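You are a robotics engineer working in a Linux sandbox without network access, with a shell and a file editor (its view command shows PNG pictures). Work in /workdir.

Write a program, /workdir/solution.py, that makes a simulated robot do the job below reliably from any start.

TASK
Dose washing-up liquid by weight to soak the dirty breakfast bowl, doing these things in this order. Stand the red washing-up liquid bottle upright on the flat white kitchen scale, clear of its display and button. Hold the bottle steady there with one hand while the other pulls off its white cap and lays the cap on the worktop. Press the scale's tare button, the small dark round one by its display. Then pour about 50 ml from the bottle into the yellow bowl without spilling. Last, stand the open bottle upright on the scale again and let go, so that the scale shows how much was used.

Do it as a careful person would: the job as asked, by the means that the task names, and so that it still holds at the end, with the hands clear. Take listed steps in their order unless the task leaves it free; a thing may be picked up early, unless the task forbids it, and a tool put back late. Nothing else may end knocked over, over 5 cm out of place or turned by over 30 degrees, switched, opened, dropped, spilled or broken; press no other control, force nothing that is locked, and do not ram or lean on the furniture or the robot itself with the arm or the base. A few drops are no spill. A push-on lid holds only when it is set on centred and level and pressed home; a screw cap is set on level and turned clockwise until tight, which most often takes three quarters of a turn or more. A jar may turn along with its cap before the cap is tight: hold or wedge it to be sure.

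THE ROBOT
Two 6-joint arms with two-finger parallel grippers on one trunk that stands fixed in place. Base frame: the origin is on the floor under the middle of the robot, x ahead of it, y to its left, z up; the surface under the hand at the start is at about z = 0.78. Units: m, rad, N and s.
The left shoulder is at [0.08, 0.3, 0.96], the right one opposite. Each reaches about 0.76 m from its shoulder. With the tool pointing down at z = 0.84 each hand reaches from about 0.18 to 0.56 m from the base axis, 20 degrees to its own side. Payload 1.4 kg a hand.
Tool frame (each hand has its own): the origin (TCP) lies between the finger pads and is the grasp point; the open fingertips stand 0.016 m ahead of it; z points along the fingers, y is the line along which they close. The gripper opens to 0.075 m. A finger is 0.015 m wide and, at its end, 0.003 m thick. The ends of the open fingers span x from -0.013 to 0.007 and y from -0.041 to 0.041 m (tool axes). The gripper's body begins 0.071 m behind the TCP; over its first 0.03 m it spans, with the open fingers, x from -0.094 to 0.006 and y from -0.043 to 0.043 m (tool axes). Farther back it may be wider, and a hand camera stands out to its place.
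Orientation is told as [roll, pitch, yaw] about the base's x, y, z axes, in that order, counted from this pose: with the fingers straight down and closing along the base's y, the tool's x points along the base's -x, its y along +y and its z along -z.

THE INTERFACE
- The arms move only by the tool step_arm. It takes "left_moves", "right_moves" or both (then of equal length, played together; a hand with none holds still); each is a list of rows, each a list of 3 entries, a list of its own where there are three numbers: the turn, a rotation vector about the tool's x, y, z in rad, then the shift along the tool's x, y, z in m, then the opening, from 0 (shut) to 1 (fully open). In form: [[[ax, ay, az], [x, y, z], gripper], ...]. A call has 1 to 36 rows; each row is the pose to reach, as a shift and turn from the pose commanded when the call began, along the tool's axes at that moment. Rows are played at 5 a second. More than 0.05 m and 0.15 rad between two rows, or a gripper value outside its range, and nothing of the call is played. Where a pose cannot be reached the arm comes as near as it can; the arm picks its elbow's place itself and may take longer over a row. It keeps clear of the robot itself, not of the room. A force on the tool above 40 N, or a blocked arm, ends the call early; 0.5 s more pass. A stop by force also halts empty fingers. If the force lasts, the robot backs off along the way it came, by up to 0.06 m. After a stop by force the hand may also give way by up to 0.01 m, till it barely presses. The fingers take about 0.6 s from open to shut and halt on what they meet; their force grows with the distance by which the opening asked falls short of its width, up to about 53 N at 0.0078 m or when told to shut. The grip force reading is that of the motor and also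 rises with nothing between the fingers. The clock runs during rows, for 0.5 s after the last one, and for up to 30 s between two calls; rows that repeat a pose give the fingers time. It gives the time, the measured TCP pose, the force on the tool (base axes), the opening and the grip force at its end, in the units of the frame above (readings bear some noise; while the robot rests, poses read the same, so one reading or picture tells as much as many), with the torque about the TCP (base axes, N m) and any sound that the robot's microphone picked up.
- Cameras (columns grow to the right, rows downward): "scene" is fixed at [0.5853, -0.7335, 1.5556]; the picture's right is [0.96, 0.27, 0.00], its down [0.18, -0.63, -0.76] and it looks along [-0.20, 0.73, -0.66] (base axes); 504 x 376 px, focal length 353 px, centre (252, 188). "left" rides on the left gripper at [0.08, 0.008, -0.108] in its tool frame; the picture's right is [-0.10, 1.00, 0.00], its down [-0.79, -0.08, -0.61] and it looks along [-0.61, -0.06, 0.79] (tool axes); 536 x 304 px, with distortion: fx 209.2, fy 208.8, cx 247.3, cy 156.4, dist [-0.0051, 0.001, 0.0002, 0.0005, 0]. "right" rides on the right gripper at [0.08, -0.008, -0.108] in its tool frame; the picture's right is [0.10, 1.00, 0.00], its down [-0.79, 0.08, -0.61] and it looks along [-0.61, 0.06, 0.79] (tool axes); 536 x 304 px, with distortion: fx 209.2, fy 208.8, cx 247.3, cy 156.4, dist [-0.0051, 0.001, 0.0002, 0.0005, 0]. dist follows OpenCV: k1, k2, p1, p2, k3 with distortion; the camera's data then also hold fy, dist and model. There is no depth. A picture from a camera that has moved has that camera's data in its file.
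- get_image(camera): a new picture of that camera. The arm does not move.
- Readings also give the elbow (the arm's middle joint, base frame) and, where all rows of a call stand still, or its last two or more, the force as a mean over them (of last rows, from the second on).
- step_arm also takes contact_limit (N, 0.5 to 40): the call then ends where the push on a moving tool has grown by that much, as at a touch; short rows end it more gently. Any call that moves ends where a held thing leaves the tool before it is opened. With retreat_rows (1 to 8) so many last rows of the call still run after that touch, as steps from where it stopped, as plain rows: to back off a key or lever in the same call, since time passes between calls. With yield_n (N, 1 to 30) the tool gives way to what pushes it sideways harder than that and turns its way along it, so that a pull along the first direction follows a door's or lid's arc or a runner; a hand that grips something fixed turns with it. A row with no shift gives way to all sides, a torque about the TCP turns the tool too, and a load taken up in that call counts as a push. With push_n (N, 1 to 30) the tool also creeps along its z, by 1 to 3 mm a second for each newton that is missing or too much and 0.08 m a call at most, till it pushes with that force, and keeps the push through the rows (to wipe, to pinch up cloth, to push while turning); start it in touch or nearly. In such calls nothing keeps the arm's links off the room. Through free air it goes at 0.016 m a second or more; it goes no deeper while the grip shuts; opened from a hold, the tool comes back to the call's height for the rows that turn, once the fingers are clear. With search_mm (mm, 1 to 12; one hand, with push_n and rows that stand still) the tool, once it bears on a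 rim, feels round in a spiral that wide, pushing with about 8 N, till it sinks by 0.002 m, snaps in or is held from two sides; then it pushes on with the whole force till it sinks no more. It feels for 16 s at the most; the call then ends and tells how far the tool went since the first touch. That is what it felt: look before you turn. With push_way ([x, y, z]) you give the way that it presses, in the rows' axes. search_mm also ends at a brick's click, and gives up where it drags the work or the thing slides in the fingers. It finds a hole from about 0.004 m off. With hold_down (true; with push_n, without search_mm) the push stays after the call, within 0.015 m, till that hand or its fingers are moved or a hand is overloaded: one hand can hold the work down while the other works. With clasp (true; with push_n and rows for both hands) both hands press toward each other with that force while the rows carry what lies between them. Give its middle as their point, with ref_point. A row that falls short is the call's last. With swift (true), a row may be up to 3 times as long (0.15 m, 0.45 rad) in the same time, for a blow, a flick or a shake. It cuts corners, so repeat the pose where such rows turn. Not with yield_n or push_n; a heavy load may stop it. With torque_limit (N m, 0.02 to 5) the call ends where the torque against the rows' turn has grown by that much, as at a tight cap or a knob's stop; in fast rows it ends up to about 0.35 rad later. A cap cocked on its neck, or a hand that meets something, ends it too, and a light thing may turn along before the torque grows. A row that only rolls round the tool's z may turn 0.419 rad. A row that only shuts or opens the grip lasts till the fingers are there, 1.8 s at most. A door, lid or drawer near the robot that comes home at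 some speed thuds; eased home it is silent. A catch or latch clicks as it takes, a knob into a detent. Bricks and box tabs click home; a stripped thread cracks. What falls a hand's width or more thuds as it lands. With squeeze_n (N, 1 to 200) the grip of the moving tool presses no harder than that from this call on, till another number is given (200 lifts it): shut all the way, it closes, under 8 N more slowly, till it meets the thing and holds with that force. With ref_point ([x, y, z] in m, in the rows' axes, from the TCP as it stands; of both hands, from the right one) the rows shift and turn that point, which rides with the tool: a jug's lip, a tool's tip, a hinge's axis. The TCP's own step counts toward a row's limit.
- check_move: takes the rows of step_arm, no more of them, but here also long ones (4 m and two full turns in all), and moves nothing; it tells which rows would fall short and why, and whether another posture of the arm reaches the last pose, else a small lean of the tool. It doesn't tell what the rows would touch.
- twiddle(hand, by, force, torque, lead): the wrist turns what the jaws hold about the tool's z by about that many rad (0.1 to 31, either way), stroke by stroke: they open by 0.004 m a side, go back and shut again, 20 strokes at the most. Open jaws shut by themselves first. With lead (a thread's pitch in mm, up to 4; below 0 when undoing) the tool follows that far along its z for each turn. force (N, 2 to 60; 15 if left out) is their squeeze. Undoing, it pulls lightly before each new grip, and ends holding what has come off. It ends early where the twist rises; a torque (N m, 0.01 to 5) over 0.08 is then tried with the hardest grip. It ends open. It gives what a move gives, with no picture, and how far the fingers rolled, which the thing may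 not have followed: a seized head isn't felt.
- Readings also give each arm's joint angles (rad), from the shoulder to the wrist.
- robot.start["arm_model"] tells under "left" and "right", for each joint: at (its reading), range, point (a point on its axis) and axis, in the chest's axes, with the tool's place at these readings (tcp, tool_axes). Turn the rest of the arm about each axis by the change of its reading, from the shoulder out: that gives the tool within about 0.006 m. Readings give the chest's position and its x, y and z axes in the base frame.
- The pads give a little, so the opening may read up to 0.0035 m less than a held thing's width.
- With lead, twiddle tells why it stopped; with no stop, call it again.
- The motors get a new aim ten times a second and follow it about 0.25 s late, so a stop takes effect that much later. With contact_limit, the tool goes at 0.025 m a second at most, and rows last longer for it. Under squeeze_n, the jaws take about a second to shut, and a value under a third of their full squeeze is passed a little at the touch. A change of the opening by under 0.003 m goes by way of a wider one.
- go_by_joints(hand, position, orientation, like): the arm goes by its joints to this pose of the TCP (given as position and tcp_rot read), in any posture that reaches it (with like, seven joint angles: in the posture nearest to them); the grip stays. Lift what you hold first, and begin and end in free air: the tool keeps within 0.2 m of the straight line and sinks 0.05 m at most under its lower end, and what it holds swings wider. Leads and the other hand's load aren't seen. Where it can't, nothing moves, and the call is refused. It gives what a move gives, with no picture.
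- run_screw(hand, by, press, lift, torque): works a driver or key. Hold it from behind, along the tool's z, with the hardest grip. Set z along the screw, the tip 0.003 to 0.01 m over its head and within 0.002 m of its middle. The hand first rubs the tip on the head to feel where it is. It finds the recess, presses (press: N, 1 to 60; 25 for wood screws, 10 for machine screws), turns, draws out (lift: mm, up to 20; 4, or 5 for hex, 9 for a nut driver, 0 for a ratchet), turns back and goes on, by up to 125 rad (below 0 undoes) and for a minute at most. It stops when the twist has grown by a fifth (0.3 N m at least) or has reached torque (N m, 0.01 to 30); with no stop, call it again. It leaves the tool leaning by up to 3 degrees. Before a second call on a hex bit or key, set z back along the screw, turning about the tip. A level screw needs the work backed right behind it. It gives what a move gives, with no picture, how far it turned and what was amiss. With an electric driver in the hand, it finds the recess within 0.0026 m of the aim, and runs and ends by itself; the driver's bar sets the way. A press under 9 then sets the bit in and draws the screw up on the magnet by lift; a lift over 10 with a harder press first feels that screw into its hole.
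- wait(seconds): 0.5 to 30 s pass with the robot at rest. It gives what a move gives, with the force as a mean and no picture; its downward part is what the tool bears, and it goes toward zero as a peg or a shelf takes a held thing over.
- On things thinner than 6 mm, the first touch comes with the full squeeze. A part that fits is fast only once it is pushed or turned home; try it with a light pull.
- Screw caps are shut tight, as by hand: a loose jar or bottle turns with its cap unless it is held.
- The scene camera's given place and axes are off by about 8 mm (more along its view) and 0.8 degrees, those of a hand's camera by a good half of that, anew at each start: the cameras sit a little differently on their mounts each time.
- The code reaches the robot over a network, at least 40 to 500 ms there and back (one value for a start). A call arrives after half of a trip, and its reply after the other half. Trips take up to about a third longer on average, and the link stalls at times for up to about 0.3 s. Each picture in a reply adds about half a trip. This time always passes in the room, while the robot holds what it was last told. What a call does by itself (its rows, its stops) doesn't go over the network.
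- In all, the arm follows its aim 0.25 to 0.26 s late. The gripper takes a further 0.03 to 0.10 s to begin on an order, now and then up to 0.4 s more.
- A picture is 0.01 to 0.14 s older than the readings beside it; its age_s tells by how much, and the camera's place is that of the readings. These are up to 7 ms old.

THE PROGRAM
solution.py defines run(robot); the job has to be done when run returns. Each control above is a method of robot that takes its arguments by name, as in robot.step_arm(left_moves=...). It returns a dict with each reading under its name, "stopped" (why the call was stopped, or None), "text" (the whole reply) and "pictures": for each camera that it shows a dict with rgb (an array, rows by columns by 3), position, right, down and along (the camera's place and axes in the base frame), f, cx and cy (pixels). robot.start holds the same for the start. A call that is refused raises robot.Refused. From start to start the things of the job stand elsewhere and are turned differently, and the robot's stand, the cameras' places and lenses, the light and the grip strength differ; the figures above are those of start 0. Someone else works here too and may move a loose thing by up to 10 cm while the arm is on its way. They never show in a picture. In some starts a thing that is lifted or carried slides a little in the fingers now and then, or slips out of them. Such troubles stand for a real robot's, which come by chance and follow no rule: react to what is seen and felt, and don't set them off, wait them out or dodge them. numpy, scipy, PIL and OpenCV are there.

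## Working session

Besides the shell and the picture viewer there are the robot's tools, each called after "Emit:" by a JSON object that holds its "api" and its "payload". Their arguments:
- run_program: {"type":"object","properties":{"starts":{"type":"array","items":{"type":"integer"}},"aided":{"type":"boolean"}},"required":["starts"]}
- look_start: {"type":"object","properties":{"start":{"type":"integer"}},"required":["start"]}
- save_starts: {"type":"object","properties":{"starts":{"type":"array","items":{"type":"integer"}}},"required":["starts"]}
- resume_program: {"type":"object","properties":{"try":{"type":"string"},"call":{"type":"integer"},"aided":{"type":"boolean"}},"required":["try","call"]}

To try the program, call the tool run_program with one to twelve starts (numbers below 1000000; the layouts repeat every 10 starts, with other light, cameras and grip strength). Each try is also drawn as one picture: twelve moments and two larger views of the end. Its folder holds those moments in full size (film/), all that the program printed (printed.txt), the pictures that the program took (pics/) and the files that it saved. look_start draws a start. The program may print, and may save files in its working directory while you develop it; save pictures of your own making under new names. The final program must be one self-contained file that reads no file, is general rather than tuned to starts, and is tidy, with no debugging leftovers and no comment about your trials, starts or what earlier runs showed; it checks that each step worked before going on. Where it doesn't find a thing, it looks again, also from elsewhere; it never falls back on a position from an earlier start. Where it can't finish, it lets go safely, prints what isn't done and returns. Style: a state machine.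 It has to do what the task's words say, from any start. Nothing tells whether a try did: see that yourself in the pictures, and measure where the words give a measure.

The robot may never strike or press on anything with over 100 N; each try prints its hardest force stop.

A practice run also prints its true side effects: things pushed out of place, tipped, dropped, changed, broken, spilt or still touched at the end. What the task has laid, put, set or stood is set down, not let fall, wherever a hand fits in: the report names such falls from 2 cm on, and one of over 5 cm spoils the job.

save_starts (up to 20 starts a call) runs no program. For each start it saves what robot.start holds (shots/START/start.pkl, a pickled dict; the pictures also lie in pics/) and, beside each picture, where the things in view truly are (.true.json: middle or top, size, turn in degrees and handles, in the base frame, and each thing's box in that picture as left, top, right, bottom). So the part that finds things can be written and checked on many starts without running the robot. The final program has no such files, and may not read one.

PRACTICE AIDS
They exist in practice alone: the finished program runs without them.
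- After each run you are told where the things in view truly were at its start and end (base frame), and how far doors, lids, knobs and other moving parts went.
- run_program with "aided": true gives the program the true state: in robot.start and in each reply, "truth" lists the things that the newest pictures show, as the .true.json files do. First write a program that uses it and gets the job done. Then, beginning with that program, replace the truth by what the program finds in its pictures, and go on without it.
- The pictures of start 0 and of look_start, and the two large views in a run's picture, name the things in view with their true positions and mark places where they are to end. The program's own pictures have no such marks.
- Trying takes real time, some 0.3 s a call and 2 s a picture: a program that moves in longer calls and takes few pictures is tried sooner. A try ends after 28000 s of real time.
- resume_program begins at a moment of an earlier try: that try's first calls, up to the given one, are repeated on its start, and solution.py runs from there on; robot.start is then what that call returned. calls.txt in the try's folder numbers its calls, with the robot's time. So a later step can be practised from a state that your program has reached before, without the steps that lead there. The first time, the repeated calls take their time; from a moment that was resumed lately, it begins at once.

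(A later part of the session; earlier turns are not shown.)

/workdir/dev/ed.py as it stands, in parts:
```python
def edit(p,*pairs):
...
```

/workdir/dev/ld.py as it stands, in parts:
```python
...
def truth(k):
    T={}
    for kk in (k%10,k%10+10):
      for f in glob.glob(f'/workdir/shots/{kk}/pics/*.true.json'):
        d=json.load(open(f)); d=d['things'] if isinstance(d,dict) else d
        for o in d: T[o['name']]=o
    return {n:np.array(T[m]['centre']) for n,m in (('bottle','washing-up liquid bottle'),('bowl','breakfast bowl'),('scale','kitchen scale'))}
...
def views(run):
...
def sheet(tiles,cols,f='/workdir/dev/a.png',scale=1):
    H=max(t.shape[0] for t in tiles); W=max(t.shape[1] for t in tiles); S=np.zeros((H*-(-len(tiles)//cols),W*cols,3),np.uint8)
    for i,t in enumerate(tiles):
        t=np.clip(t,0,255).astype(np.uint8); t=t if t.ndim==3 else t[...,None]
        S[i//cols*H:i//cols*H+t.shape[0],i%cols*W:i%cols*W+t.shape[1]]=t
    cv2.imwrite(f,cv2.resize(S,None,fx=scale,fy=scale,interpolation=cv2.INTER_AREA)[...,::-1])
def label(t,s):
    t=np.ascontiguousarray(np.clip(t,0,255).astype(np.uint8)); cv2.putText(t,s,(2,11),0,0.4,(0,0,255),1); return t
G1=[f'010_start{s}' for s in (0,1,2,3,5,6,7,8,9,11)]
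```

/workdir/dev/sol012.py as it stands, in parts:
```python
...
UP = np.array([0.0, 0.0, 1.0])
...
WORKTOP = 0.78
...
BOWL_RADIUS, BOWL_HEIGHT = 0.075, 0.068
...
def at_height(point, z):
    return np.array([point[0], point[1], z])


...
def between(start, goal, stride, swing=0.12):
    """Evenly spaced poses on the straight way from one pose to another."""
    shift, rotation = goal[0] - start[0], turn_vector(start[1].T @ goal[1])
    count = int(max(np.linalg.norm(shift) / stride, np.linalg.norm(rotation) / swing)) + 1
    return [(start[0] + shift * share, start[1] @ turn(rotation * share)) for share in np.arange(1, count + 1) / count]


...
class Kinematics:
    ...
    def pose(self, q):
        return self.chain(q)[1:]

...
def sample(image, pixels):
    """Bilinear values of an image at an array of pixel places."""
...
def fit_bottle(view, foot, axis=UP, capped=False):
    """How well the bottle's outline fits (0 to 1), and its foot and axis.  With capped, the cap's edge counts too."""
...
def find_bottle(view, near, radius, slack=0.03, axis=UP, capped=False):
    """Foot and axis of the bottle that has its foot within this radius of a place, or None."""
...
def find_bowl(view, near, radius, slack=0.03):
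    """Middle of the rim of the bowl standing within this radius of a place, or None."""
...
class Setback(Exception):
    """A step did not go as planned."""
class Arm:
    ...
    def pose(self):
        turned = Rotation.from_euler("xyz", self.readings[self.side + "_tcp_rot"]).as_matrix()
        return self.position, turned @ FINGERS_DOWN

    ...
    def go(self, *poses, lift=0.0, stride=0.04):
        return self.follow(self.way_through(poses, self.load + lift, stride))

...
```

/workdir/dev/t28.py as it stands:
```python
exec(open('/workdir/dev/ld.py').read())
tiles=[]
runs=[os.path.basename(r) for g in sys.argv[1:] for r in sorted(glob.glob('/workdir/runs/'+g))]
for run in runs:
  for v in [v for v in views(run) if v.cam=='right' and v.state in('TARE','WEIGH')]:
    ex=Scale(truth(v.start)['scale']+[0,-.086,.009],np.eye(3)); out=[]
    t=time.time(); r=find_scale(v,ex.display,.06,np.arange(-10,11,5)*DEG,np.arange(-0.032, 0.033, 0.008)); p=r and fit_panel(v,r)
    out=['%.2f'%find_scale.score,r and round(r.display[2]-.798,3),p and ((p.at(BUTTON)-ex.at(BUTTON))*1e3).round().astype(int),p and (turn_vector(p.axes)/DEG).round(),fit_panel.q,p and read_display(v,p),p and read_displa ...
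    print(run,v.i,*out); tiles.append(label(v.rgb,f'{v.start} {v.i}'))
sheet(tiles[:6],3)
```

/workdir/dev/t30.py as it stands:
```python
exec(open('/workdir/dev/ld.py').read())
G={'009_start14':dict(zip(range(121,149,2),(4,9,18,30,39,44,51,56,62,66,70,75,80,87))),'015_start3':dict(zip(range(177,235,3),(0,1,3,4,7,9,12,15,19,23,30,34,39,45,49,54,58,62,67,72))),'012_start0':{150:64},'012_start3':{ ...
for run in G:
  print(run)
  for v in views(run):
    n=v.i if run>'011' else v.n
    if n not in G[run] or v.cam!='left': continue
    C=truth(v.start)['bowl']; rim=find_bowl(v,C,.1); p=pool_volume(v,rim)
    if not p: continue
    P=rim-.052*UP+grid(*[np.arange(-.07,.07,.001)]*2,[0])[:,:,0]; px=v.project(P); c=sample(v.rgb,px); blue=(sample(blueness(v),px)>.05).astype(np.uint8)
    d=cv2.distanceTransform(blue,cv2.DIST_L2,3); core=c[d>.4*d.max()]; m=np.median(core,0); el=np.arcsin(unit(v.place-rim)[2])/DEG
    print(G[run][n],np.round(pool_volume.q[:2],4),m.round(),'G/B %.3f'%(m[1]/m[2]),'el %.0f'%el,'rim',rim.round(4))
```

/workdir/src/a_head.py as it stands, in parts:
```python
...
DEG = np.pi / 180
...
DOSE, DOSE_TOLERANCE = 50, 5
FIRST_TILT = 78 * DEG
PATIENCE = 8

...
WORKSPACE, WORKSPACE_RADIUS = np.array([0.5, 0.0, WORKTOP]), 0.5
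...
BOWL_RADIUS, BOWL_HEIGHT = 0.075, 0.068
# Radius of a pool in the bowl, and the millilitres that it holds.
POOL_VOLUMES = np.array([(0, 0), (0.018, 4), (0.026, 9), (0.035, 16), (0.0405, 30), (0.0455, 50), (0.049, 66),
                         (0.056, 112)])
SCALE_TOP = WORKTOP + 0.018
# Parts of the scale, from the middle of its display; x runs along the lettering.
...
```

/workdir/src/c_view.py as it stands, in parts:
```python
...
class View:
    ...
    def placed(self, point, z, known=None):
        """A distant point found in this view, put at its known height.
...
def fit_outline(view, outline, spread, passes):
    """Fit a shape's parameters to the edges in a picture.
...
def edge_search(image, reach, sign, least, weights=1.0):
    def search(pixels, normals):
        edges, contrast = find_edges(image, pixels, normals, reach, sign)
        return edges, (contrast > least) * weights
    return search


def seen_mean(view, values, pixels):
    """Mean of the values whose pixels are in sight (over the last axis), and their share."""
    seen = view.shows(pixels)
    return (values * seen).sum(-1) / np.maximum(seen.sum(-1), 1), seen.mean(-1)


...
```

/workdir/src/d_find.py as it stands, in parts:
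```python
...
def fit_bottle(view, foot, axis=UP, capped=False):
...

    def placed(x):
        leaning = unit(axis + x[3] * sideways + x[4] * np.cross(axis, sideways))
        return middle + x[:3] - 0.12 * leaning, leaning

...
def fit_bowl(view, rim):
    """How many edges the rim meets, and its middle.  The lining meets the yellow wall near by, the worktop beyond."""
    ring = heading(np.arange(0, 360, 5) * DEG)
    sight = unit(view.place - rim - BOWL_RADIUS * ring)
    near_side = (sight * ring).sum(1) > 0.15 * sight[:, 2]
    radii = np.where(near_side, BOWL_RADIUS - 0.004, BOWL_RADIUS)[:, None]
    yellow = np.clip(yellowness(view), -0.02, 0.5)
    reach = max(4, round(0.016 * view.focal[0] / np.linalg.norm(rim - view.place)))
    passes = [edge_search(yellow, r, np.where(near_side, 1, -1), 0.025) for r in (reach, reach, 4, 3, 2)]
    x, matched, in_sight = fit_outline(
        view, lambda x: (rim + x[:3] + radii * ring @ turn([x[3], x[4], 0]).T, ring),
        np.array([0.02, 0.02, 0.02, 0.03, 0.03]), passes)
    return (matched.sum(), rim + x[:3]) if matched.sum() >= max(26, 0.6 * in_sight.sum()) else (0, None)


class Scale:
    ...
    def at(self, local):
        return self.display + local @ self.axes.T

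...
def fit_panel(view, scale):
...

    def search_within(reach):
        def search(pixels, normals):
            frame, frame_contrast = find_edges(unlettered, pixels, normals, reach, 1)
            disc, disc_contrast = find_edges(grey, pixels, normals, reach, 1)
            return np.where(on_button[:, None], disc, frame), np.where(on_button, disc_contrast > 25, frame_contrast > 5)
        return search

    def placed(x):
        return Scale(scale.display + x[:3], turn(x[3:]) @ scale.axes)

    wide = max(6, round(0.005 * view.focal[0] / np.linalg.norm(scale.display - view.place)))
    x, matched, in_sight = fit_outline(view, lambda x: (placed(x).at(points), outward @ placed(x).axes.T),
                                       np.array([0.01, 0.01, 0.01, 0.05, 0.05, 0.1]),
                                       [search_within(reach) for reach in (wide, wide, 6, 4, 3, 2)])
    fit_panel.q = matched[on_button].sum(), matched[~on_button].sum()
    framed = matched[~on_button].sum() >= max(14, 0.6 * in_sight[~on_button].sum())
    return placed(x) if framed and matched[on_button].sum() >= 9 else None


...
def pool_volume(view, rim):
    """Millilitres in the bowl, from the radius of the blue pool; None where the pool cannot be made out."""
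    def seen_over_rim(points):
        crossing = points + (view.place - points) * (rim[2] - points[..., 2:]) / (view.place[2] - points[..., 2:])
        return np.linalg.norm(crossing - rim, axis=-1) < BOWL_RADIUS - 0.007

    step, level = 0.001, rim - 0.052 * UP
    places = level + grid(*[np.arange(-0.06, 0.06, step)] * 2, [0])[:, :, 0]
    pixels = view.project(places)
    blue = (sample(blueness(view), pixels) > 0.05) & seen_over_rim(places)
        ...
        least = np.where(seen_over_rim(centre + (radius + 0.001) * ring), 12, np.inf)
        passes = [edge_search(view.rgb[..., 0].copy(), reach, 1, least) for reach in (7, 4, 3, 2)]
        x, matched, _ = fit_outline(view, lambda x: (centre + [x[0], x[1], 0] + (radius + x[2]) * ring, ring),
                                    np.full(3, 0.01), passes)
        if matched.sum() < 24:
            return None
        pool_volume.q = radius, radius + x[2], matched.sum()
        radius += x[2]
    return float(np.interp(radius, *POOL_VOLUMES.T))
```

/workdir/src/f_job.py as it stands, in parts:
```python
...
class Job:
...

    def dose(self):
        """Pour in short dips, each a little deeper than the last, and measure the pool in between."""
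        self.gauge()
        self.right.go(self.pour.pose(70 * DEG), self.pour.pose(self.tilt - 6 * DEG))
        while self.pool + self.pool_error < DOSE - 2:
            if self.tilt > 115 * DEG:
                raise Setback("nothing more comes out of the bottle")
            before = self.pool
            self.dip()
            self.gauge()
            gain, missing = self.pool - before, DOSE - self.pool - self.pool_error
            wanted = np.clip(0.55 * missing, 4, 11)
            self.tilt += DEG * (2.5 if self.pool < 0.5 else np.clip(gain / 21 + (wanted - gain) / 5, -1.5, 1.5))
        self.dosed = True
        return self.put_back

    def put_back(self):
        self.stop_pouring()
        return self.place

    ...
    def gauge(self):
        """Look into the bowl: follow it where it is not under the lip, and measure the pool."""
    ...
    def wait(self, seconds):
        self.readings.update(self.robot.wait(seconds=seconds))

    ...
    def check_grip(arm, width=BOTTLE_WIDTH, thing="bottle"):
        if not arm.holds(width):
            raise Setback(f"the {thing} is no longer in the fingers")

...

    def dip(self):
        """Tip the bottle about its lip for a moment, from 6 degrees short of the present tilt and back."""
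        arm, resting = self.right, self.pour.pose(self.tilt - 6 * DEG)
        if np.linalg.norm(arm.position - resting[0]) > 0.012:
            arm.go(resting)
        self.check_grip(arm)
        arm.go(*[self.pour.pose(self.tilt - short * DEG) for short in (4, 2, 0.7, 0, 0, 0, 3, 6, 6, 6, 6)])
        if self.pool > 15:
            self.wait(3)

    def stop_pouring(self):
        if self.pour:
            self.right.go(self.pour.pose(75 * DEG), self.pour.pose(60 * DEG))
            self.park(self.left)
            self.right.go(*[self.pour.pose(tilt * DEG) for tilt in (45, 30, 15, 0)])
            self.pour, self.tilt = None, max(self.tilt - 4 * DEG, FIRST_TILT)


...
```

View /workdir/dev/a.png

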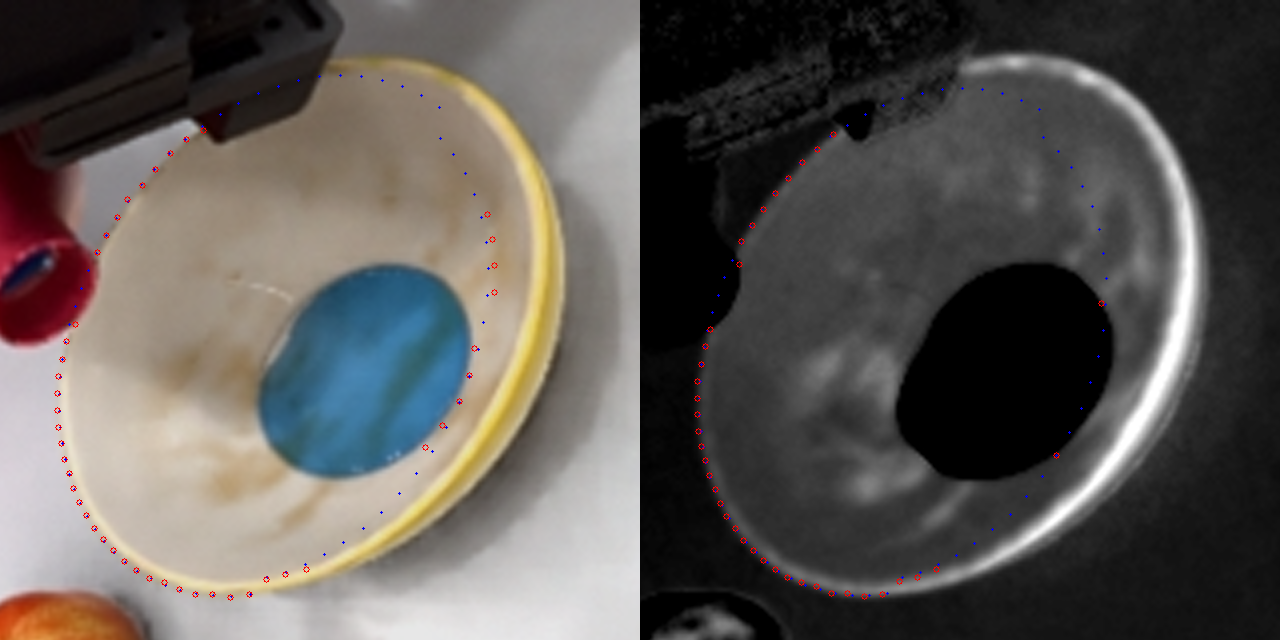

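```bash
cd /workdir && cat > /tmp/e1.py <<'EOF'
exec(open('/workdir/dev/ed.py').read())
edit('c_view.py','''def seen_mean(view''','''def split_search(chosen, first, second):
    """The first search for the chosen points of a contour, the second for the others."""
    def search(pixels, normals):
        (edges, weights), (other_edges, other_weights) = first(pixels, normals), second(pixels, normals)
        return np.where(chosen[:, None], edges, other_edges), np.where(chosen, weights, other_weights)
    return search


def seen_mean(view''')
edit('d_find.py','''    passes = [edge_search(yellow, r, np.where(near_side, 1, -1), 0.025) for r in (reach, reach, 4, 3, 2)]
''','''    passes = [split_search(near_side, edge_search(np.maximum(yellow, 0.14), r, 1, 0.025), edge_search(yellow, r, -1, 0.025))
              for r in (round(1.6 * reach), reach, 4, 3, 2)]
''',('    def search_within(reach):','    def placed(x):\n        return Scale'),'',
'''[search_within(reach) for reach in (wide, wide, 6, 4, 3, 2)])''','passes)',
'''    x, matched, in_sight = fit_outline(view, lambda x: (placed(x).at(points), outward @ placed(x).axes.T),
                                       np.array([0.01, 0.01, 0.01, 0.05, 0.05, 0.1]),
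                                       passes)''','''    passes = [split_search(on_button, edge_search(grey, reach, 1, 25), edge_search(unlettered, reach, 1, 5))
              for reach in (wide, wide, 6, 4, 3, 2)]
    x, matched, in_sight = fit_outline(view, lambda x: (placed(x).at(points), outward @ placed(x).axes.T),
                                       np.array([0.01, 0.01, 0.01, 0.05, 0.05, 0.1]), passes)''')
EOF
cat dev/ed.py; python3 /tmp/e1.py; sed -n '/^def fit_panel/,/^def read_display/p' src/d_find.py
```

```text
def edit(p,*pairs):
    p='/workdir/src/'+p; s=open(p).read()
    for a,b in zip(pairs[::2],pairs[1::2]):
        if isinstance(a,tuple):
            i=s.index(a[0]); j=s.index(a[1],i+1); s=s[:i]+b+s[j:]
        else:
            assert s.count(a)==1,(s.count(a),a); s=s.replace(a,b)
    open(p,'w').write(s)
def fit_panel(view, scale):
    """The scale's place from the outlines of its display and button in a close picture, or None."""
    shares = np.linspace(-0.85, 0.85, 9)
    sides = np.array([(1, 0), (-1, 0), (0, 1), (0, -1)])
    border = np.array([[*(side + share * side[::-1]) * DISPLAY_HALF, 0] for side in sides for share in shares])
    ring = heading(np.arange(0, 360, 15) * DEG)
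    facing = ring @ scale.axes.T @ (view.place - scale.at(BUTTON)) > 0
    points = np.vstack([border, BUTTON + BUTTON_RADIUS * ring - facing[:, None] * BUTTON[2] * UP])
    outward = np.vstack([np.c_[np.repeat(sides, len(shares), axis=0), np.zeros(len(border))], ring])
    on_button = np.arange(len(points)) >= len(border)

    grey = view.rgb[..., ::2].mean(2)
    backdrop = np.percentile(sample(grey, view.project(scale.at(0.8 * border))), 60)
    unlettered = np.maximum(grey, backdrop)

    def placed(x):
        return Scale(scale.display + x[:3], turn(x[3:]) @ scale.axes)

    wide = max(6, round(0.005 * view.focal[0] / np.linalg.norm(scale.display - view.place)))
    passes = [split_search(on_button, edge_search(grey, reach, 1, 25), edge_search(unlettered, reach, 1, 5))
              for reach in (wide, wide, 6, 4, 3, 2)]
    x, matched, in_sight = fit_outline(view, lambda x: (placed(x).at(points), outward @ placed(x).axes.T),
                                       np.array([0.01, 0.01, 0.01, 0.05, 0.05, 0.1]), passes)
    fit_panel.q = matched[on_button].sum(), matched[~on_button].sum()
    framed = matched[~on_button].sum() >= max(14, 0.6 * in_sight[~on_button].sum())
    return placed(x) if framed and matched[on_button].sum() >= 9 else None


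def read_display(view, scale):
```

```bash
cd /workdir && cat > dev/t34.py <<'EOF'
# bowl regression: watch views with perturbed seeds + scene views
exec(open('/workdir/dev/ld.py').read())
rng=np.random.default_rng(0)
runs=sys.argv[1:] or ['015_start3','012_start0','012_start2','012_start3','012_start5','012_start1','012_start6']+G1
for run in runs:
  E={'scene':[],'left':[]}; bad=[]
  for v in views(run):
    C=at_height(truth(v.start)['bowl'],WORKTOP+BOWL_HEIGHT)
    if v.cam=='scene':
        rim=find_bowl(v,WORKSPACE,WORKSPACE_RADIUS)
        if rim is None: bad.append(('scene',v.i,v.state))
        else: E['scene'].append(v.placed(rim,C[2])-C)
    elif v.cam=='left' and (v.state=='DOSE' or run[:3]=='015' and v.i>170):
        for k in range(2):
            rim=find_bowl(v,C+rng.normal(0,.02,3),.13)
            if rim is None: bad.append(v.i)
            else: E['left'].append(rim-C)
  print(run,bad,[(k,len(e),np.mean(e,0).round(3),np.ptp(e,axis=0).round(3)) for k,e in E.items() if e])
EOF
python3 dev/t34.py; python3 dev/t28.py | tail -5
```

```text
015_start3 [] [('scene', 6, array([-0.007,  0.014,  0.   ]), array([0.   , 0.001, 0.   ])), ('left', 56, array([-0.003, -0.012,  0.019]), array([0.001, 0.002, 0.003]))]
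012_start0 [] [('scene', 7, array([-0.006,  0.002,  0.   ]), array([0.   , 0.001, 0.   ])), ('left', 28, array([ 0.005, -0.007,  0.019]), array([0.001, 0.002, 0.002]))]
012_start2 [] [('scene', 7, array([-0.004, -0.008,  0.   ]), array([0.001, 0.001, 0.   ])), ('left', 28, array([-0.002,  0.005,  0.005]), array([0.002, 0.001, 0.005]))]
012_start3 [] [('scene', 8, array([-0.007,  0.014,  0.   ]), array([0.001, 0.002, 0.   ])), ('left', 36, array([-0.003, -0.011,  0.017]), array([0.001, 0.001, 0.002]))]
012_start5 [] [('scene', 9, array([-0.004,  0.008,  0.   ]), array([0.   , 0.002, 0.   ])), ('left', 30, array([-0.004, -0.003,  0.007]), array([0.001, 0.001, 0.003]))]
012_start1 [] [('scene', 20, array([-0.02 , -0.017,  0.   ]), array([0.001, 0.001, 0.   ]))]
012_start6 [] [('scene', 24, array([-0.008,  0.024,  0.   ]), array([0.002, 0.003, 0.   ]))]
010_start0 [] [('scene', 1, array([-0.006,  0.002,  0.   ]), array([0., 0., 0.]))]
010_start1 [] [('scene', 1, array([-0.02 , -0.017,  0.   ]), array([0., 0., 0.]))]
010_start2 [] [('scene', 1, array([-0.004, -0.008,  0.   ]), array([0., 0., 0.]))]
010_start3 [] [('scene', 1, array([-0.007,  0.014,  0.   ]), array([0., 0., 0.]))]
010_start5 [] [('scene', 1, array([-0.004,  0.008,  0.   ]), array([0., 0., 0.]))]
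010_start6 [] [('scene', 1, array([-0.008,  0.024,  0.   ]), array([0., 0., 0.]))]
010_start7 [] [('scene', 1, array([-0.01 , -0.009,  0.   ]), array([0., 0., 0.]))]
010_start8 [] [('scene', 1, array([0.011, 0.004, 0.   ]), array([0., 0., 0.]))]
010_start9 [] [('scene', 1, array([-0.028,  0.006,  0.   ]), array([0., 0., 0.]))]
010_start11 [] [('scene', 1, array([ 0.007, -0.001,  0.   ]), array([0., 0., 0.]))]Traceback (most recent call last):
  File "/workdir/dev/t28.py", line 10, in <module>
    sheet(tiles[:6],3)
    ~~~~~^^^^^^^^^^^^^
  File "<string>", line 36, in sheet
ValueError: max() iterable argument is empty
```

```bash
cd /workdir && python3 dev/t30.py | cut -c1-70
```

```text
009_start14
4 [0.0184 0.    ] [116. 163. 191.] G/B 0.855 el 46 rim [ 0.4472 -0.188
9 [0.0256 0.    ] [ 87. 136. 173.] G/B 0.788 el 46 rim [ 0.447  -0.187
18 [0.0354 0.0352] [ 44. 119. 170.] G/B 0.699 el 46 rim [ 0.4472 -0.18
30 [0.039 0.039] [ 15. 100. 174.] G/B 0.578 el 46 rim [ 0.4471 -0.1879
39 [0.0411 0.0412] [  6.  75. 146.] G/B 0.516 el 46 rim [ 0.447  -0.18
44 [0.0428 0.0427] [  4.  63. 133.] G/B 0.477 el 46 rim [ 0.447  -0.18
51 [0.0432 0.0429] [  3.  57. 132.] G/B 0.432 el 46 rim [ 0.4472 -0.18
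56 [0.0432 0.0429] [  3.  52. 126.] G/B 0.410 el 46 rim [ 0.4472 -0.18
62 [0.0466 0.0468] [  4.  54. 140.] G/B 0.388 el 46 rim [ 0.4472 -0.18
66 [0.0455 0.0489] [48. 64. 99.] G/B 0.648 el 46 rim [ 0.4473 -0.188  
70 [0.0498 0.0508] [  2.  41. 126.] G/B 0.326 el 46 rim [ 0.4474 -0.18
75 [0.0505 0.0515] [  2.  40. 127.] G/B 0.311 el 46 rim [ 0.4474 -0.18
80 [0.0511 0.0521] [  2.  37. 125.] G/B 0.293 el 46 rim [ 0.4473 -0.18
87 [0.0518 0.0531] [  3.  38. 138.] G/B 0.276 el 46 rim [ 0.4474 -0.18
015_start3
1 [0.0109 0.    ] [103. 140. 158.] G/B 0.888 el 48 rim [ 0.4209 -0.271
3 [0.0138 0.    ] [ 79. 120. 145.] G/B 0.824 el 48 rim [ 0.421  -0.271
4 [0.0138 0.    ] [ 54.  96. 124.] G/B 0.774 el 48 rim [ 0.421  -0.271
7 [0.017 0.   ] [ 38.  86. 117.] G/B 0.736 el 48 rim [ 0.4209 -0.2712 
9 [0.0172 0.    ] [ 31.  80. 115.] G/B 0.692 el 48 rim [ 0.4212 -0.271
12 [0.0332 0.0338] [ 58. 112. 142.] G/B 0.787 el 48 rim [ 0.4213 -0.27
15 [0.0344 0.0346] [ 40.  96. 130.] G/B 0.739 el 48 rim [ 0.4214 -0.27
19 [0.0356 0.0354] [ 28.  92. 133.] G/B 0.693 el 48 rim [ 0.4214 -0.27
23 [0.0361 0.0358] [ 17.  87. 136.] G/B 0.641 el 48 rim [ 0.4213 -0.27
30 [0.0388 0.0389] [ 10.  82. 139.] G/B 0.593 el 48 rim [ 0.4212 -0.27
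34 [0.0395 0.0394] [  5.  75. 135.] G/B 0.551 el 48 rim [ 0.4213 -0.27
39 [0.0414 0.0413] [  3.  62. 119.] G/B 0.517 el 48 rim [ 0.4215 -0.27
45 [0.0433 0.0432] [  3.  59. 123.] G/B 0.484 el 48 rim [ 0.4214 -0.27
49 [0.0434 0.0434] [  2.  53. 118.] G/B 0.449 el 48 rim [ 0.4217 -0.27
54 [0.0448 0.0446] [  2.  50. 116.] G/B 0.432 el 48 rim [ 0.4217 -0.27
58 [0.0463 0.0462] [  2.  45. 112.] G/B 0.407 el 49 rim [ 0.4217 -0.27
62 [0.0471 0.0471] [  2.  46. 120.] G/B 0.386 el 49 rim [ 0.4216 -0.27
67 [0.0466 0.0495] [41. 56. 93.] G/B 0.600 el 49 rim [ 0.4218 -0.2711 
72 [0.0477 0.0502] [38. 55. 96.] G/B 0.570 el 49 rim [ 0.4218 -0.2708 
012_start0
64 [0.0452 0.0456] [  1.  39. 108.] G/B 0.364 el 41 rim [ 0.52   -0.33
012_start3
33 [0.0393 0.0391] [  2.  64. 116.] G/B 0.553 el 48 rim [ 0.4211 -0.27
57 [0.0452 0.0454] [  1.  44. 109.] G/B 0.399 el 48 rim [ 0.4214 -0.27
```

```bash
cd /workdir && cat > /tmp/e1.py <<'EOF'
exec(open('/workdir/dev/ed.py').read())
edit('a_head.py',('# Radius of a pool','SCALE_TOP ='),'''# Millilitres in the bowl, by the pool's radius and by its shade (green over blue), which deepens as it fills.
POOL_RADII = np.array([(0, 0), (0.018, 5), (0.034, 13), (0.0357, 20), (0.039, 31), (0.0412, 39), (0.0432, 48),
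                       (0.0452, 56), (0.05, 69), (0.06, 140)])
POOL_SHADES = np.array([(0.28, 87), (0.33, 70), (0.385, 62), (0.44, 51), (0.517, 39), (0.585, 30), (0.7, 18)])
''')
edit('d_find.py','''from the radius of the blue pool;''','''from the size and shade of the blue pool;''',
'''    return float(np.interp(radius, *POOL_VOLUMES.T))
''','''    inwards = cv2.distanceTransform(blue, cv2.DIST_L2, 3)
    core = np.median(sample(view.rgb, pixels[inwards > 0.4 * inwards.max()]), axis=0)
    by_size, by_shade = np.interp(radius, *POOL_RADII.T), np.interp(core[1] / core[2], *POOL_SHADES.T)
    pool_volume.q = round(radius, 4), round(by_size, 1), round(by_shade, 1), core.round()
    shade_tells = core[0] < 0.25 * core[2] and abs(by_shade - by_size) < 15
    return float((by_size + by_shade) / 2 if shade_tells else by_size)
''')
edit('f_job.py',('    def dose(self):','    def put_back'),'''    def dose(self):
        """Pour in short dips, deeper or shallower so that each gives a few millilitres, and measure in between."""
        self.gauge()
        self.right.go(self.pour.pose(65 * DEG), self.pour.pose(self.tilt - DIP[-1]))
        while self.pool + self.pool_error < DOSE - 2:
            if self.tilt > 120 * DEG:
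                raise Setback("nothing more comes out of the bottle")
            before = self.pool
            self.dip()
            self.gauge()
            self.tilt += DEG * (2 if self.pool < 0.5 else np.interp(self.pool - before, [1, 4, 10], [0.7, 0.3, -0.7]))
        self.dosed = True
        return self.put_back

''',('    def dip(self):','    def stop_pouring'),'''    def dip(self):
        """Tip the bottle briskly about its lip to the present tilt, and back to where nothing flows."""
        arm, resting = self.right, self.pour.pose(self.tilt - DIP[-1])
        if np.linalg.norm(arm.position - resting[0]) > 0.015:
            arm.go(resting)
        self.check_grip(arm)
        arm.go(*[self.pour.pose(self.tilt - short) for short in DIP])
        if self.pool > 25:
            self.wait(2)

''')
edit('a_head.py','FIRST_TILT = 78 * DEG\n','''FIRST_TILT = 80 * DEG
DIP = np.array([4, 2, 0.7, 0, 4, 8, 8, 8]) * DEG  # how far each row of a dip stays short of its tilt
''')
EOF
python3 /tmp/e1.py; cat dev/trace.py; cat dev/tr.sh; sh dev/tr.sh 012_start3 48 76
```

```text
# ---- dev tracing
import functools
_tf=open('trace.txt','w',buffering=1)
def _f(a,n=3,k=1): return ' '.join(f'{x*k:.{n}f}' for x in np.ravel(a))
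def TR(*a): print(f"#{P.n-1} t={P.state.get('time_s',0):.0f}",*a,file=_tf)
def _tb():
    o=P.truth.get('washing-up liquid bottle'); c=P.truth.get('washing-up liquid cap')
    return '' if not o else f"| B {_f(o['centre'])} {o['tilt']}d z{o['foot_top_z'][0]}"+(f" C {_f(c['centre'])} {c['tilt']}d" if c and _state[0] in('uncap','lay_cap','recover') else '')
_state=['']
def _wrap_state(n):
    f=getattr(Job,n)
    @functools.wraps(f)
    def g(self):
        _state[0]=n; TR('==',n.upper(),_tb()); r=f(self)
        if n=='survey':
            TR('  bottle',_f(self.bottle),'bowl',_f(self.bowl),'pan',_f(self.scale.at(PAN)),'yaw',round(turn_vector(self.scale.axes)[2]/DEG), *(('true bowl',_f(P.T('breakfast bowl')),'scale',_f(P.T('kitchen scale'))) if 'kitchen scale' in P.truth and 'breakfast bowl' in P.truth else ()))
        return r
    setattr(Job,n,g)
for _n in 'prepare survey fetch place steady uncap lay_cap release tare lift carry_to_bowl dose put_back weigh clear recover pick_up_cap stand_up'.split():
    if hasattr(Job,_n): _wrap_state(_n)
def _wrap(n,fmt):
    f=globals()[n]
    def g(*a,**k):
        t=time.process_time(); r=f(*a,**k); TR(' ',n,'None' if r is None else fmt(r,*a),_q(n),f'({time.process_time()-t:.1f}s)'); return r
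    globals()[n]=g
def _q(n):
    q=getattr(globals()[{'find_bottle':'fit_bottle'}.get(n,n)],'q' if n!='find_scale' else 'score',None)
    return '' if q is None else 'q '+_f(np.hstack(list(q)) if isinstance(q,(tuple,list)) else q,4).replace('.0000','')
_wrap('find_bottle',lambda r,*a:_f(r[0]+.105*r[1])+' lean '+_f(r[1][:2]/DEG,1)); _wrap('find_bowl',lambda r,*a:_f(r))
for _n in('find_scale','fit_panel'): _wrap(_n,lambda r,*a:_f(r.at(BUTTON))+' rot '+_f(turn_vector(r.axes)/DEG,0))
_wrap('read_display',lambda r,*a:r); _wrap('pool_volume',lambda r,*a:round(r,1)); _wrap('aligned_on_neck',lambda r,*a:''); _wrap('fit_mount',lambda r,*a:_f(r,1,1e3))
_play=play
def play(ways,**kw):
    try: r=_play(ways,**kw); return r
    except BaseException as e: r='EXC '+str(e); raise
    finally:
        extra=[l for l in P.log[-1].get('text','').splitlines() if not l.startswith(('left_','right_','chest','time','heard')) and 'allow' not in l]
        for a,w in ways.items(): TR(f'   {a.side[0]} {len(w)}r',_f(a.position),'cmd',_f(a.commanded[0]-a.position,0,1e3),f'gap {a.gap*1e3:.1f}',_tb(),r,*extra)
_dip=Job.dip
def _d(self): TR('  DIP',round(self.tilt/DEG,2)); _dip(self)
Job.dip=_d
_Setback_init=Setback.__init__
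def _si(self,*a): _Setback_init(self,*a); TR('SETBACK',*a)
Setback.__init__=_si
# usage: tr.sh run from to
awk -v a=$2 -v b=$3 '{n=substr($1,2)+0} n>=a&&n<=b' /workdir/runs/$1/trace.txt | sed 's/ t=[0-9]* */ /; s/ gap / g/; s/ stops so far.*//; s/ (0\.[0-9]s)//; s/\([ z-]\)0\./\1./g' | cut -c1-170
#48 r 10r .523 -.111 1.051 cmd 1 -1 -3 g74.8 | B .559 .028 .903 0d z.798 C .559 .028 1.003 0d 
#49 r 1r .523 -.111 1.051 cmd 1 -1 -3 g54.3 | B .559 .028 .903 0d z.798 C .559 .028 1.003 0d 
#50 find_bottle .561 .022 .913 lean -.5 1.0 q .6992 .7135 (1.1s)
#51 r 3r .550 -.081 1.018 cmd 0 2 -3 g54.3 | B .559 .028 .903 0d z.798 C .559 .028 1.003 0d 
#52 find_bottle .560 .022 .908 lean -2.6 -5.4 q .7143 .6974 (1.3s)
#53 r 3r .552 -.052 1.001 cmd -4 2 6 g54.3 | B .559 .028 .903 0d z.798 C .559 .028 1.003 0d 
#54 r 1r .547 -.052 1.008 cmd -3 2 8 g54.3 | B .559 .028 .903 0d z.798 C .559 .028 1.003 0d 
#55 find_bottle .560 .028 .910 lean -2.4 -11.4 q .8018 .7351
#56 r 2r .546 -.028 1.026 cmd 2 3 -8 g54.3 | B .559 .028 .903 0d z.798 C .559 .027 1.003 0d 
#57 r 2r .552 -.026 1.007 cmd 2 2 -4 g54.3 | B .559 .028 .903 0d z.798 C .559 .027 1.003 0d 
#58 r 1r .552 -.027 1.008 cmd 1 1 -2 g54.3 | B .559 .028 .903 0d z.798 C .559 .027 1.003 0d 
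#59 find_bottle .559 .030 .911 lean -1.7 -12.1 q .7944 .7408 (1.0s)
#60 r 4r .554 .007 1.012 cmd 3 2 -4 g54.3 | B .559 .028 .903 0d z.798 C .559 .027 1.003 0d 
#61 r 1r .558 .009 1.010 cmd 1 2 -3 g54.3 | B .559 .028 .903 0d z.798 C .559 .027 1.003 0d 
#62 r 1r .558 .009 1.006 cmd -1 1 1 g54.3 | B .559 .028 .903 0d z.798 C .559 .027 1.003 0d 
#63 r 1r .556 .007 1.004 cmd 1 3 3 g0.0 | B .563 .034 .904 1d z.798 C .562 .037 1.005 1d heard: pop
#63 SETBACK the right hand missed its grip
#63 == RECOVER | B .563 .034 .904 1d z.798 C .562 .037 1.005 1d
#64 l 1r .556 .032 .896 cmd -1 -0 -0 g62.8 | B .563 .034 .904 1d z.798 C .562 .037 1.005 1d 
#65 l 1r .556 .032 .896 cmd -1 -1 -0 g75.2 | B .563 .034 .904 1d z.798 C .563 .037 1.005 1d 
#66 l 8r .532 .113 .906 cmd -2 0 5 g75.2 | B .563 .034 .904 1d z.798 C .563 .037 1.005 1d 
#67 r 1r .556 .007 1.003 cmd -1 1 1 g0.0 | B .563 .034 .904 1d z.798 C .563 .037 1.005 1d 
#68 r 1r .557 .007 1.004 cmd -1 1 1 g75.1 | B .564 .032 .903 0d z.798 C .564 .033 1.004 0d 
#69 r 8r .548 -.078 1.008 cmd -1 -0 11 g75.1 | B .564 .032 .903 0d z.798 C .564 .033 1.004 0d 
#70 l 14r .241 .215 1.078 cmd 0 0 2 g75.2 | B .564 .032 .903 0d z.798 C .564 .033 1.004 0d 
#71 r 12r .246 -.214 1.080 cmd -4 -1 0 g75.1 | B .564 .032 .903 0d z.798 C .564 .033 1.004 0d 
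#71 == SURVEY | B .564 .032 .903 0d z.798
#72 find_scale .592 -.081 .800 rot 0 0 0 q .8115 (1.1s)
#72 find_bowl .418 -.278 .873 
#72 find_bottle .565 .041 .889 lean 2.0 .7 q .8525 .9809
#72 bottle .561 .032 .798 bowl .423 -.268 .848 pan .537 .023 .798 yaw 0 true bowl .424 -.259 .814 scale .540 .010 .789
#72 == STEADY | B .564 .032 .903 0d z.798
#73 l 10r .517 .167 1.049 cmd 4 -1 -1 g75.2 | B .564 .032 .903 0d z.798 
#74 find_bottle .569 .038 .910 lean -2.2 -2.3 q .8878 .8075
#75 l 4r .546 .141 .972 cmd -2 -3 -6 g75.2 | B .564 .032 .903 0d z.798 
#76 find_bottle .563 .033 .911 lean -2.3 -.4 q .8407 .8872
```

```bash
cd /workdir && cat dev/t27.py; grep -c capped dev/sol012.py; sh dev/tr.sh 012_start3 86 106
```

```text
exec(open('/workdir/dev/ld.py').read())
_fb=fit_bottle
def fit_bottle(*a):
    r=_fb(*a); ALL.append((r[0],r[1],fit_bottle.q,fit_outline.dbg)); return r
tiles=[]
for spec in sys.argv[1:]:
    run,i=spec.split(':'); v=[v for v in views(run) if v.i==int(i)][0]; ALL=[]
    foot=np.array(v.d['known']['washing-up liquid bottle']['centre'])-.105*UP
    find_bottle(v,foot,.12,UP,v.state=='UNCAP'); best=max(ALL,key=lambda a:a[0]); print(spec,np.round(best[2],2),best[1][0]-foot)
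    img=label(v.rgb*(1-.3*v.hidden[...,None]),''); P,E,U,x=best[3]
    for a,u in zip(P,U): cv2.circle(img,(int(a[0]+.5),int(a[1]+.5)),1,(0,255,0) if u else (0,0,255),-1)
    f,ax=best[1]; pl=4*np.linalg.norm(f+.12*ax-v.place)/v.focal[0]; H=np.array([0.01, 0.025, 0.06, 0.1, 0.125, 0.145, 0.16, 0.175])
    for sd in (1,-1):
        c,o=bottle_contour(v,f,ax,H,np.full(8,sd))
        for a in v.project(c+pl*o): cv2.circle(img,(int(a[0]+.5),int(a[1]+.5)),1,(255,255,0),-1)
    for sp,h,r in ((40,.01,.032),(40,.024,.032),(55,.145,.032),(55,.154,.031),(55,.163,.028)):
        for a in v.project(bottle_front(v,f,ax,h,r,(-sp,0,sp))): cv2.circle(img,(int(a[0]+.5),int(a[1]+.5)),1,(0,255,255),-1)
    tiles.append(label(img[:,110:390],spec))
sheet(tiles,3,scale=1.8)
13
#86 l 1r .560 .032 .895 cmd -4 1 -11 g63.1 | B .566 .033 .903 0d z.798 C .566 .033 1.004 0d 
#87 r 10r .530 -.106 1.051 cmd 1 -1 -3 g75.1 | B .566 .033 .903 0d z.798 C .566 .033 1.004 0d 
#88 r 1r .531 -.105 1.051 cmd 0 -2 -3 g53.7 | B .566 .033 .903 0d z.798 C .566 .033 1.004 0d 
#89 find_bottle .570 .032 .913 lean -1.4 -2.2 q .7188 .6791 (1.3s)
#90 r 3r .555 -.065 1.005 cmd -3 3 10 g53.7 | B .566 .033 .903 0d z.798 C .566 .033 1.004 0d 
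#91 find_bottle .568 .019 .910 lean -4.5 -5.6 q .7917 .7076 (1.2s)
#92 r 1r .548 -.056 1.015 cmd -3 4 6 g53.7 | B .566 .033 .903 0d z.798 C .566 .033 1.004 0d 
#93 r 1r .546 -.053 1.012 cmd -2 3 6 g53.7 | B .566 .033 .903 0d z.798 C .566 .033 1.004 0d 
#94 find_bottle .566 .036 .913 lean -2.6 -7.6 q .7478 .6516 (1.0s)
#95 r 3r .550 -.012 1.023 cmd 2 2 -3 g53.7 | B .566 .033 .903 0d z.798 C .566 .033 1.004 0d 
#96 r 1r .554 -.013 1.014 cmd 3 1 -4 g53.7 | B .566 .033 .903 0d z.798 C .566 .033 1.004 0d 
#97 find_bottle .567 .038 .913 lean -2.7 -6.9 q .9065 .6961 (1.0s)
#98 r 4r .564 .025 1.015 cmd 1 1 -5 g53.7 | B .566 .033 .903 0d z.798 C .566 .033 1.004 0d 
#99 r 1r .562 .025 1.014 cmd 1 1 -5 g53.7 | B .566 .033 .903 0d z.798 C .566 .033 1.004 0d 
#100 r 1r .562 .025 1.013 cmd 1 1 -4 g33.4 | B .566 .033 .903 0d z.798 C .566 .034 1.004 0d 
#101 l 1r .560 .032 .895 cmd -7 1 -18 g63.1 | B .567 .035 .903 0d z.798 C .567 .035 1.015 2d 
#101 r 4r .563 .028 1.026 cmd 3 4 28 g33.4 | B .567 .035 .903 0d z.798 C .567 .035 1.015 2d 
#102 l 1r .560 .033 .894 cmd -10 3 -25 g63.1 | B .567 .035 .903 0d z.798 C .572 .041 1.041 5d 
#102 r 1r .568 .032 1.050 cmd -1 1 12 g33.4 | B .567 .035 .903 0d z.798 C .572 .041 1.041 5d 
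#103 l 2r .560 .032 .895 cmd -5 0 -11 g63.1 | B .567 .035 .903 0d z.798 C .566 .033 1.058 1d 
#103 r 1r .562 .025 1.068 cmd 0 1 -5 g33.4 | B .567 .035 .903 0d z.798 C .566 .033 1.058 1d 
#104 r 9r .546 -.072 1.078 cmd -4 -1 5 g33.4 | B .567 .035 .903 0d z.798 C .549 -.060 1.071 1d 
#104 == LAY_CAP | B .567 .035 .903 0d z.798 C .549 -.060 1.071 1d
#106 r 14r .385 .000 .895 cmd -2 -2 1 g33.4 | B .567 .035 .903 0d z.798 C .394 .000 .879 31d 
```

```bash
cd /workdir && for s in 0 2 5; do echo start $s; a=$(grep '== UNCAP' runs/012_start$s/trace.txt | head -1 | cut -d' ' -f1 | tr -d '#'); sh dev/tr.sh 012_start$s $((a+3)) $((a+21)) | grep -E 'find_bottle|g3[0-9]\.|g0\.0' | head -6; done
```

```text
start 0
#48 find_bottle .656 -.014 .920 lean -7.5 -3.9 q .8362 .6889 (1.1s)
#50 find_bottle .653 -.005 .920 lean -7.3 -9.5 q .8365 .5597 (1.1s)
#53 find_bottle .654 -.005 .922 lean -9.1 -8.2 q .8738 .7098
#57 find_bottle .653 -.006 .921 lean -8.4 -7.1 q .8614 .5884 (1.0s)
#61 r 1r .637 -.018 1.022 cmd 1 1 -7 g33.2 | B .647 -.016 .903 0d z.798 C .647 -.016 1.003 0d 
#62 r 5r .638 -.018 1.025 cmd 5 4 49 g33.2 | B .647 -.016 .903 0d z.798 C .647 -.016 1.003 0d 
start 2
#48 find_bottle .599 .023 .907 lean -1.8 -5.0 q .7895 .6711 (1.0s)
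#50 find_bottle .596 .030 .910 lean -1.7 -11.2 q .7925 .6926 (1.1s)
#52 find_bottle .595 .032 .909 lean -1.9 -11.4 q .4217 .4301 (1.2s)
#55 find_bottle .595 .032 .909 lean -1.6 -9.0 q .8317 .6646
#57 r 1r .591 .017 1.010 cmd 2 0 -5 g32.3 | B .599 .024 .903 0d z.798 C .599 .024 1.003 0d 
#58 r 4r .593 .015 1.014 cmd 5 7 45 g32.3 | B .599 .024 .903 0d z.798 C .599 .024 1.003 0d 
start 5
#47 find_bottle .648 -.028 .890 lean .5 -4.8 q .8679 .6775
#49 find_bottle .653 -.020 .890 lean -.3 -6.8 q .3960 .5672 (1.0s)
#52 find_bottle .655 -.018 .891 lean -.3 -7.7 q .4337 .7328 (1.1s)
#55 find_bottle .653 -.019 .892 lean .3 -7.0 q .8713 .6545
#58 r 1r .654 -.030 .994 cmd 1 2 -5 g33.1 | B .652 -.025 .903 0d z.798 C .652 -.025 1.003 0d 
#59 r 4r .658 -.028 1.013 cmd 1 2 31 g34.2 | B .653 -.023 .903 0d z.798 C .655 -.022 1.022 3d heard: pop
```

```bash
cd /workdir && cat > dev/t35.py <<'EOF'
exec(open('/workdir/dev/ld.py').read())
tiles=[]
for spec in sys.argv[1:]:
    run,i=spec.split(':'); v=[v for v in views(run) if v.i==int(i)][0]
    foot=np.array(v.d['known']['washing-up liquid bottle']['centre'])-.105*UP
    f=find_bottle(v,foot,.12,UP,True)
    for k in range(3): q,f=fit_bottle(v,*f,True)
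    print(spec,q,f[0]+.207*f[1]-foot-.207*UP,f[1][:2]/DEG)
    P,E,W,_=fit_outline.dbg; k=4
    img=cv2.resize((v.rgb*(1-.3*v.hidden[...,None])).astype(np.uint8),None,fx=k,fy=k,interpolation=cv2.INTER_CUBIC)
    for p,e,w in zip(P,E,W):
        cv2.circle(img,tuple((p*k+1.5).round().astype(int)),2,(0,255,255),-1)
        if w: cv2.circle(img,tuple((e*k+1.5).round().astype(int)),3,(0,255,0),1)
    tiles.append(label(img[70*k:260*k,185*k:305*k],spec))
sheet(tiles,4)
EOF
python3 dev/t35.py 012_start3:59 012_start3:97 012_start2:55 012_start5:55
```

```text
012_start3:59 0.5828560370675022 [-0.0025 -0.0194  0.0053] [ -1.5741 -11.9651]
012_start3:97 0.600639348062154 [-0.0036 -0.0076  0.0087] [-2.4878 -6.56  ]
012_start2:55 0.5499780578964698 [-0.0064 -0.0069  0.004 ] [-1.5823 -7.1977]
012_start5:55 0.5863368421624371 [ 0.0031 -0.0054 -0.012 ] [ 0.6465 -6.2821]
```

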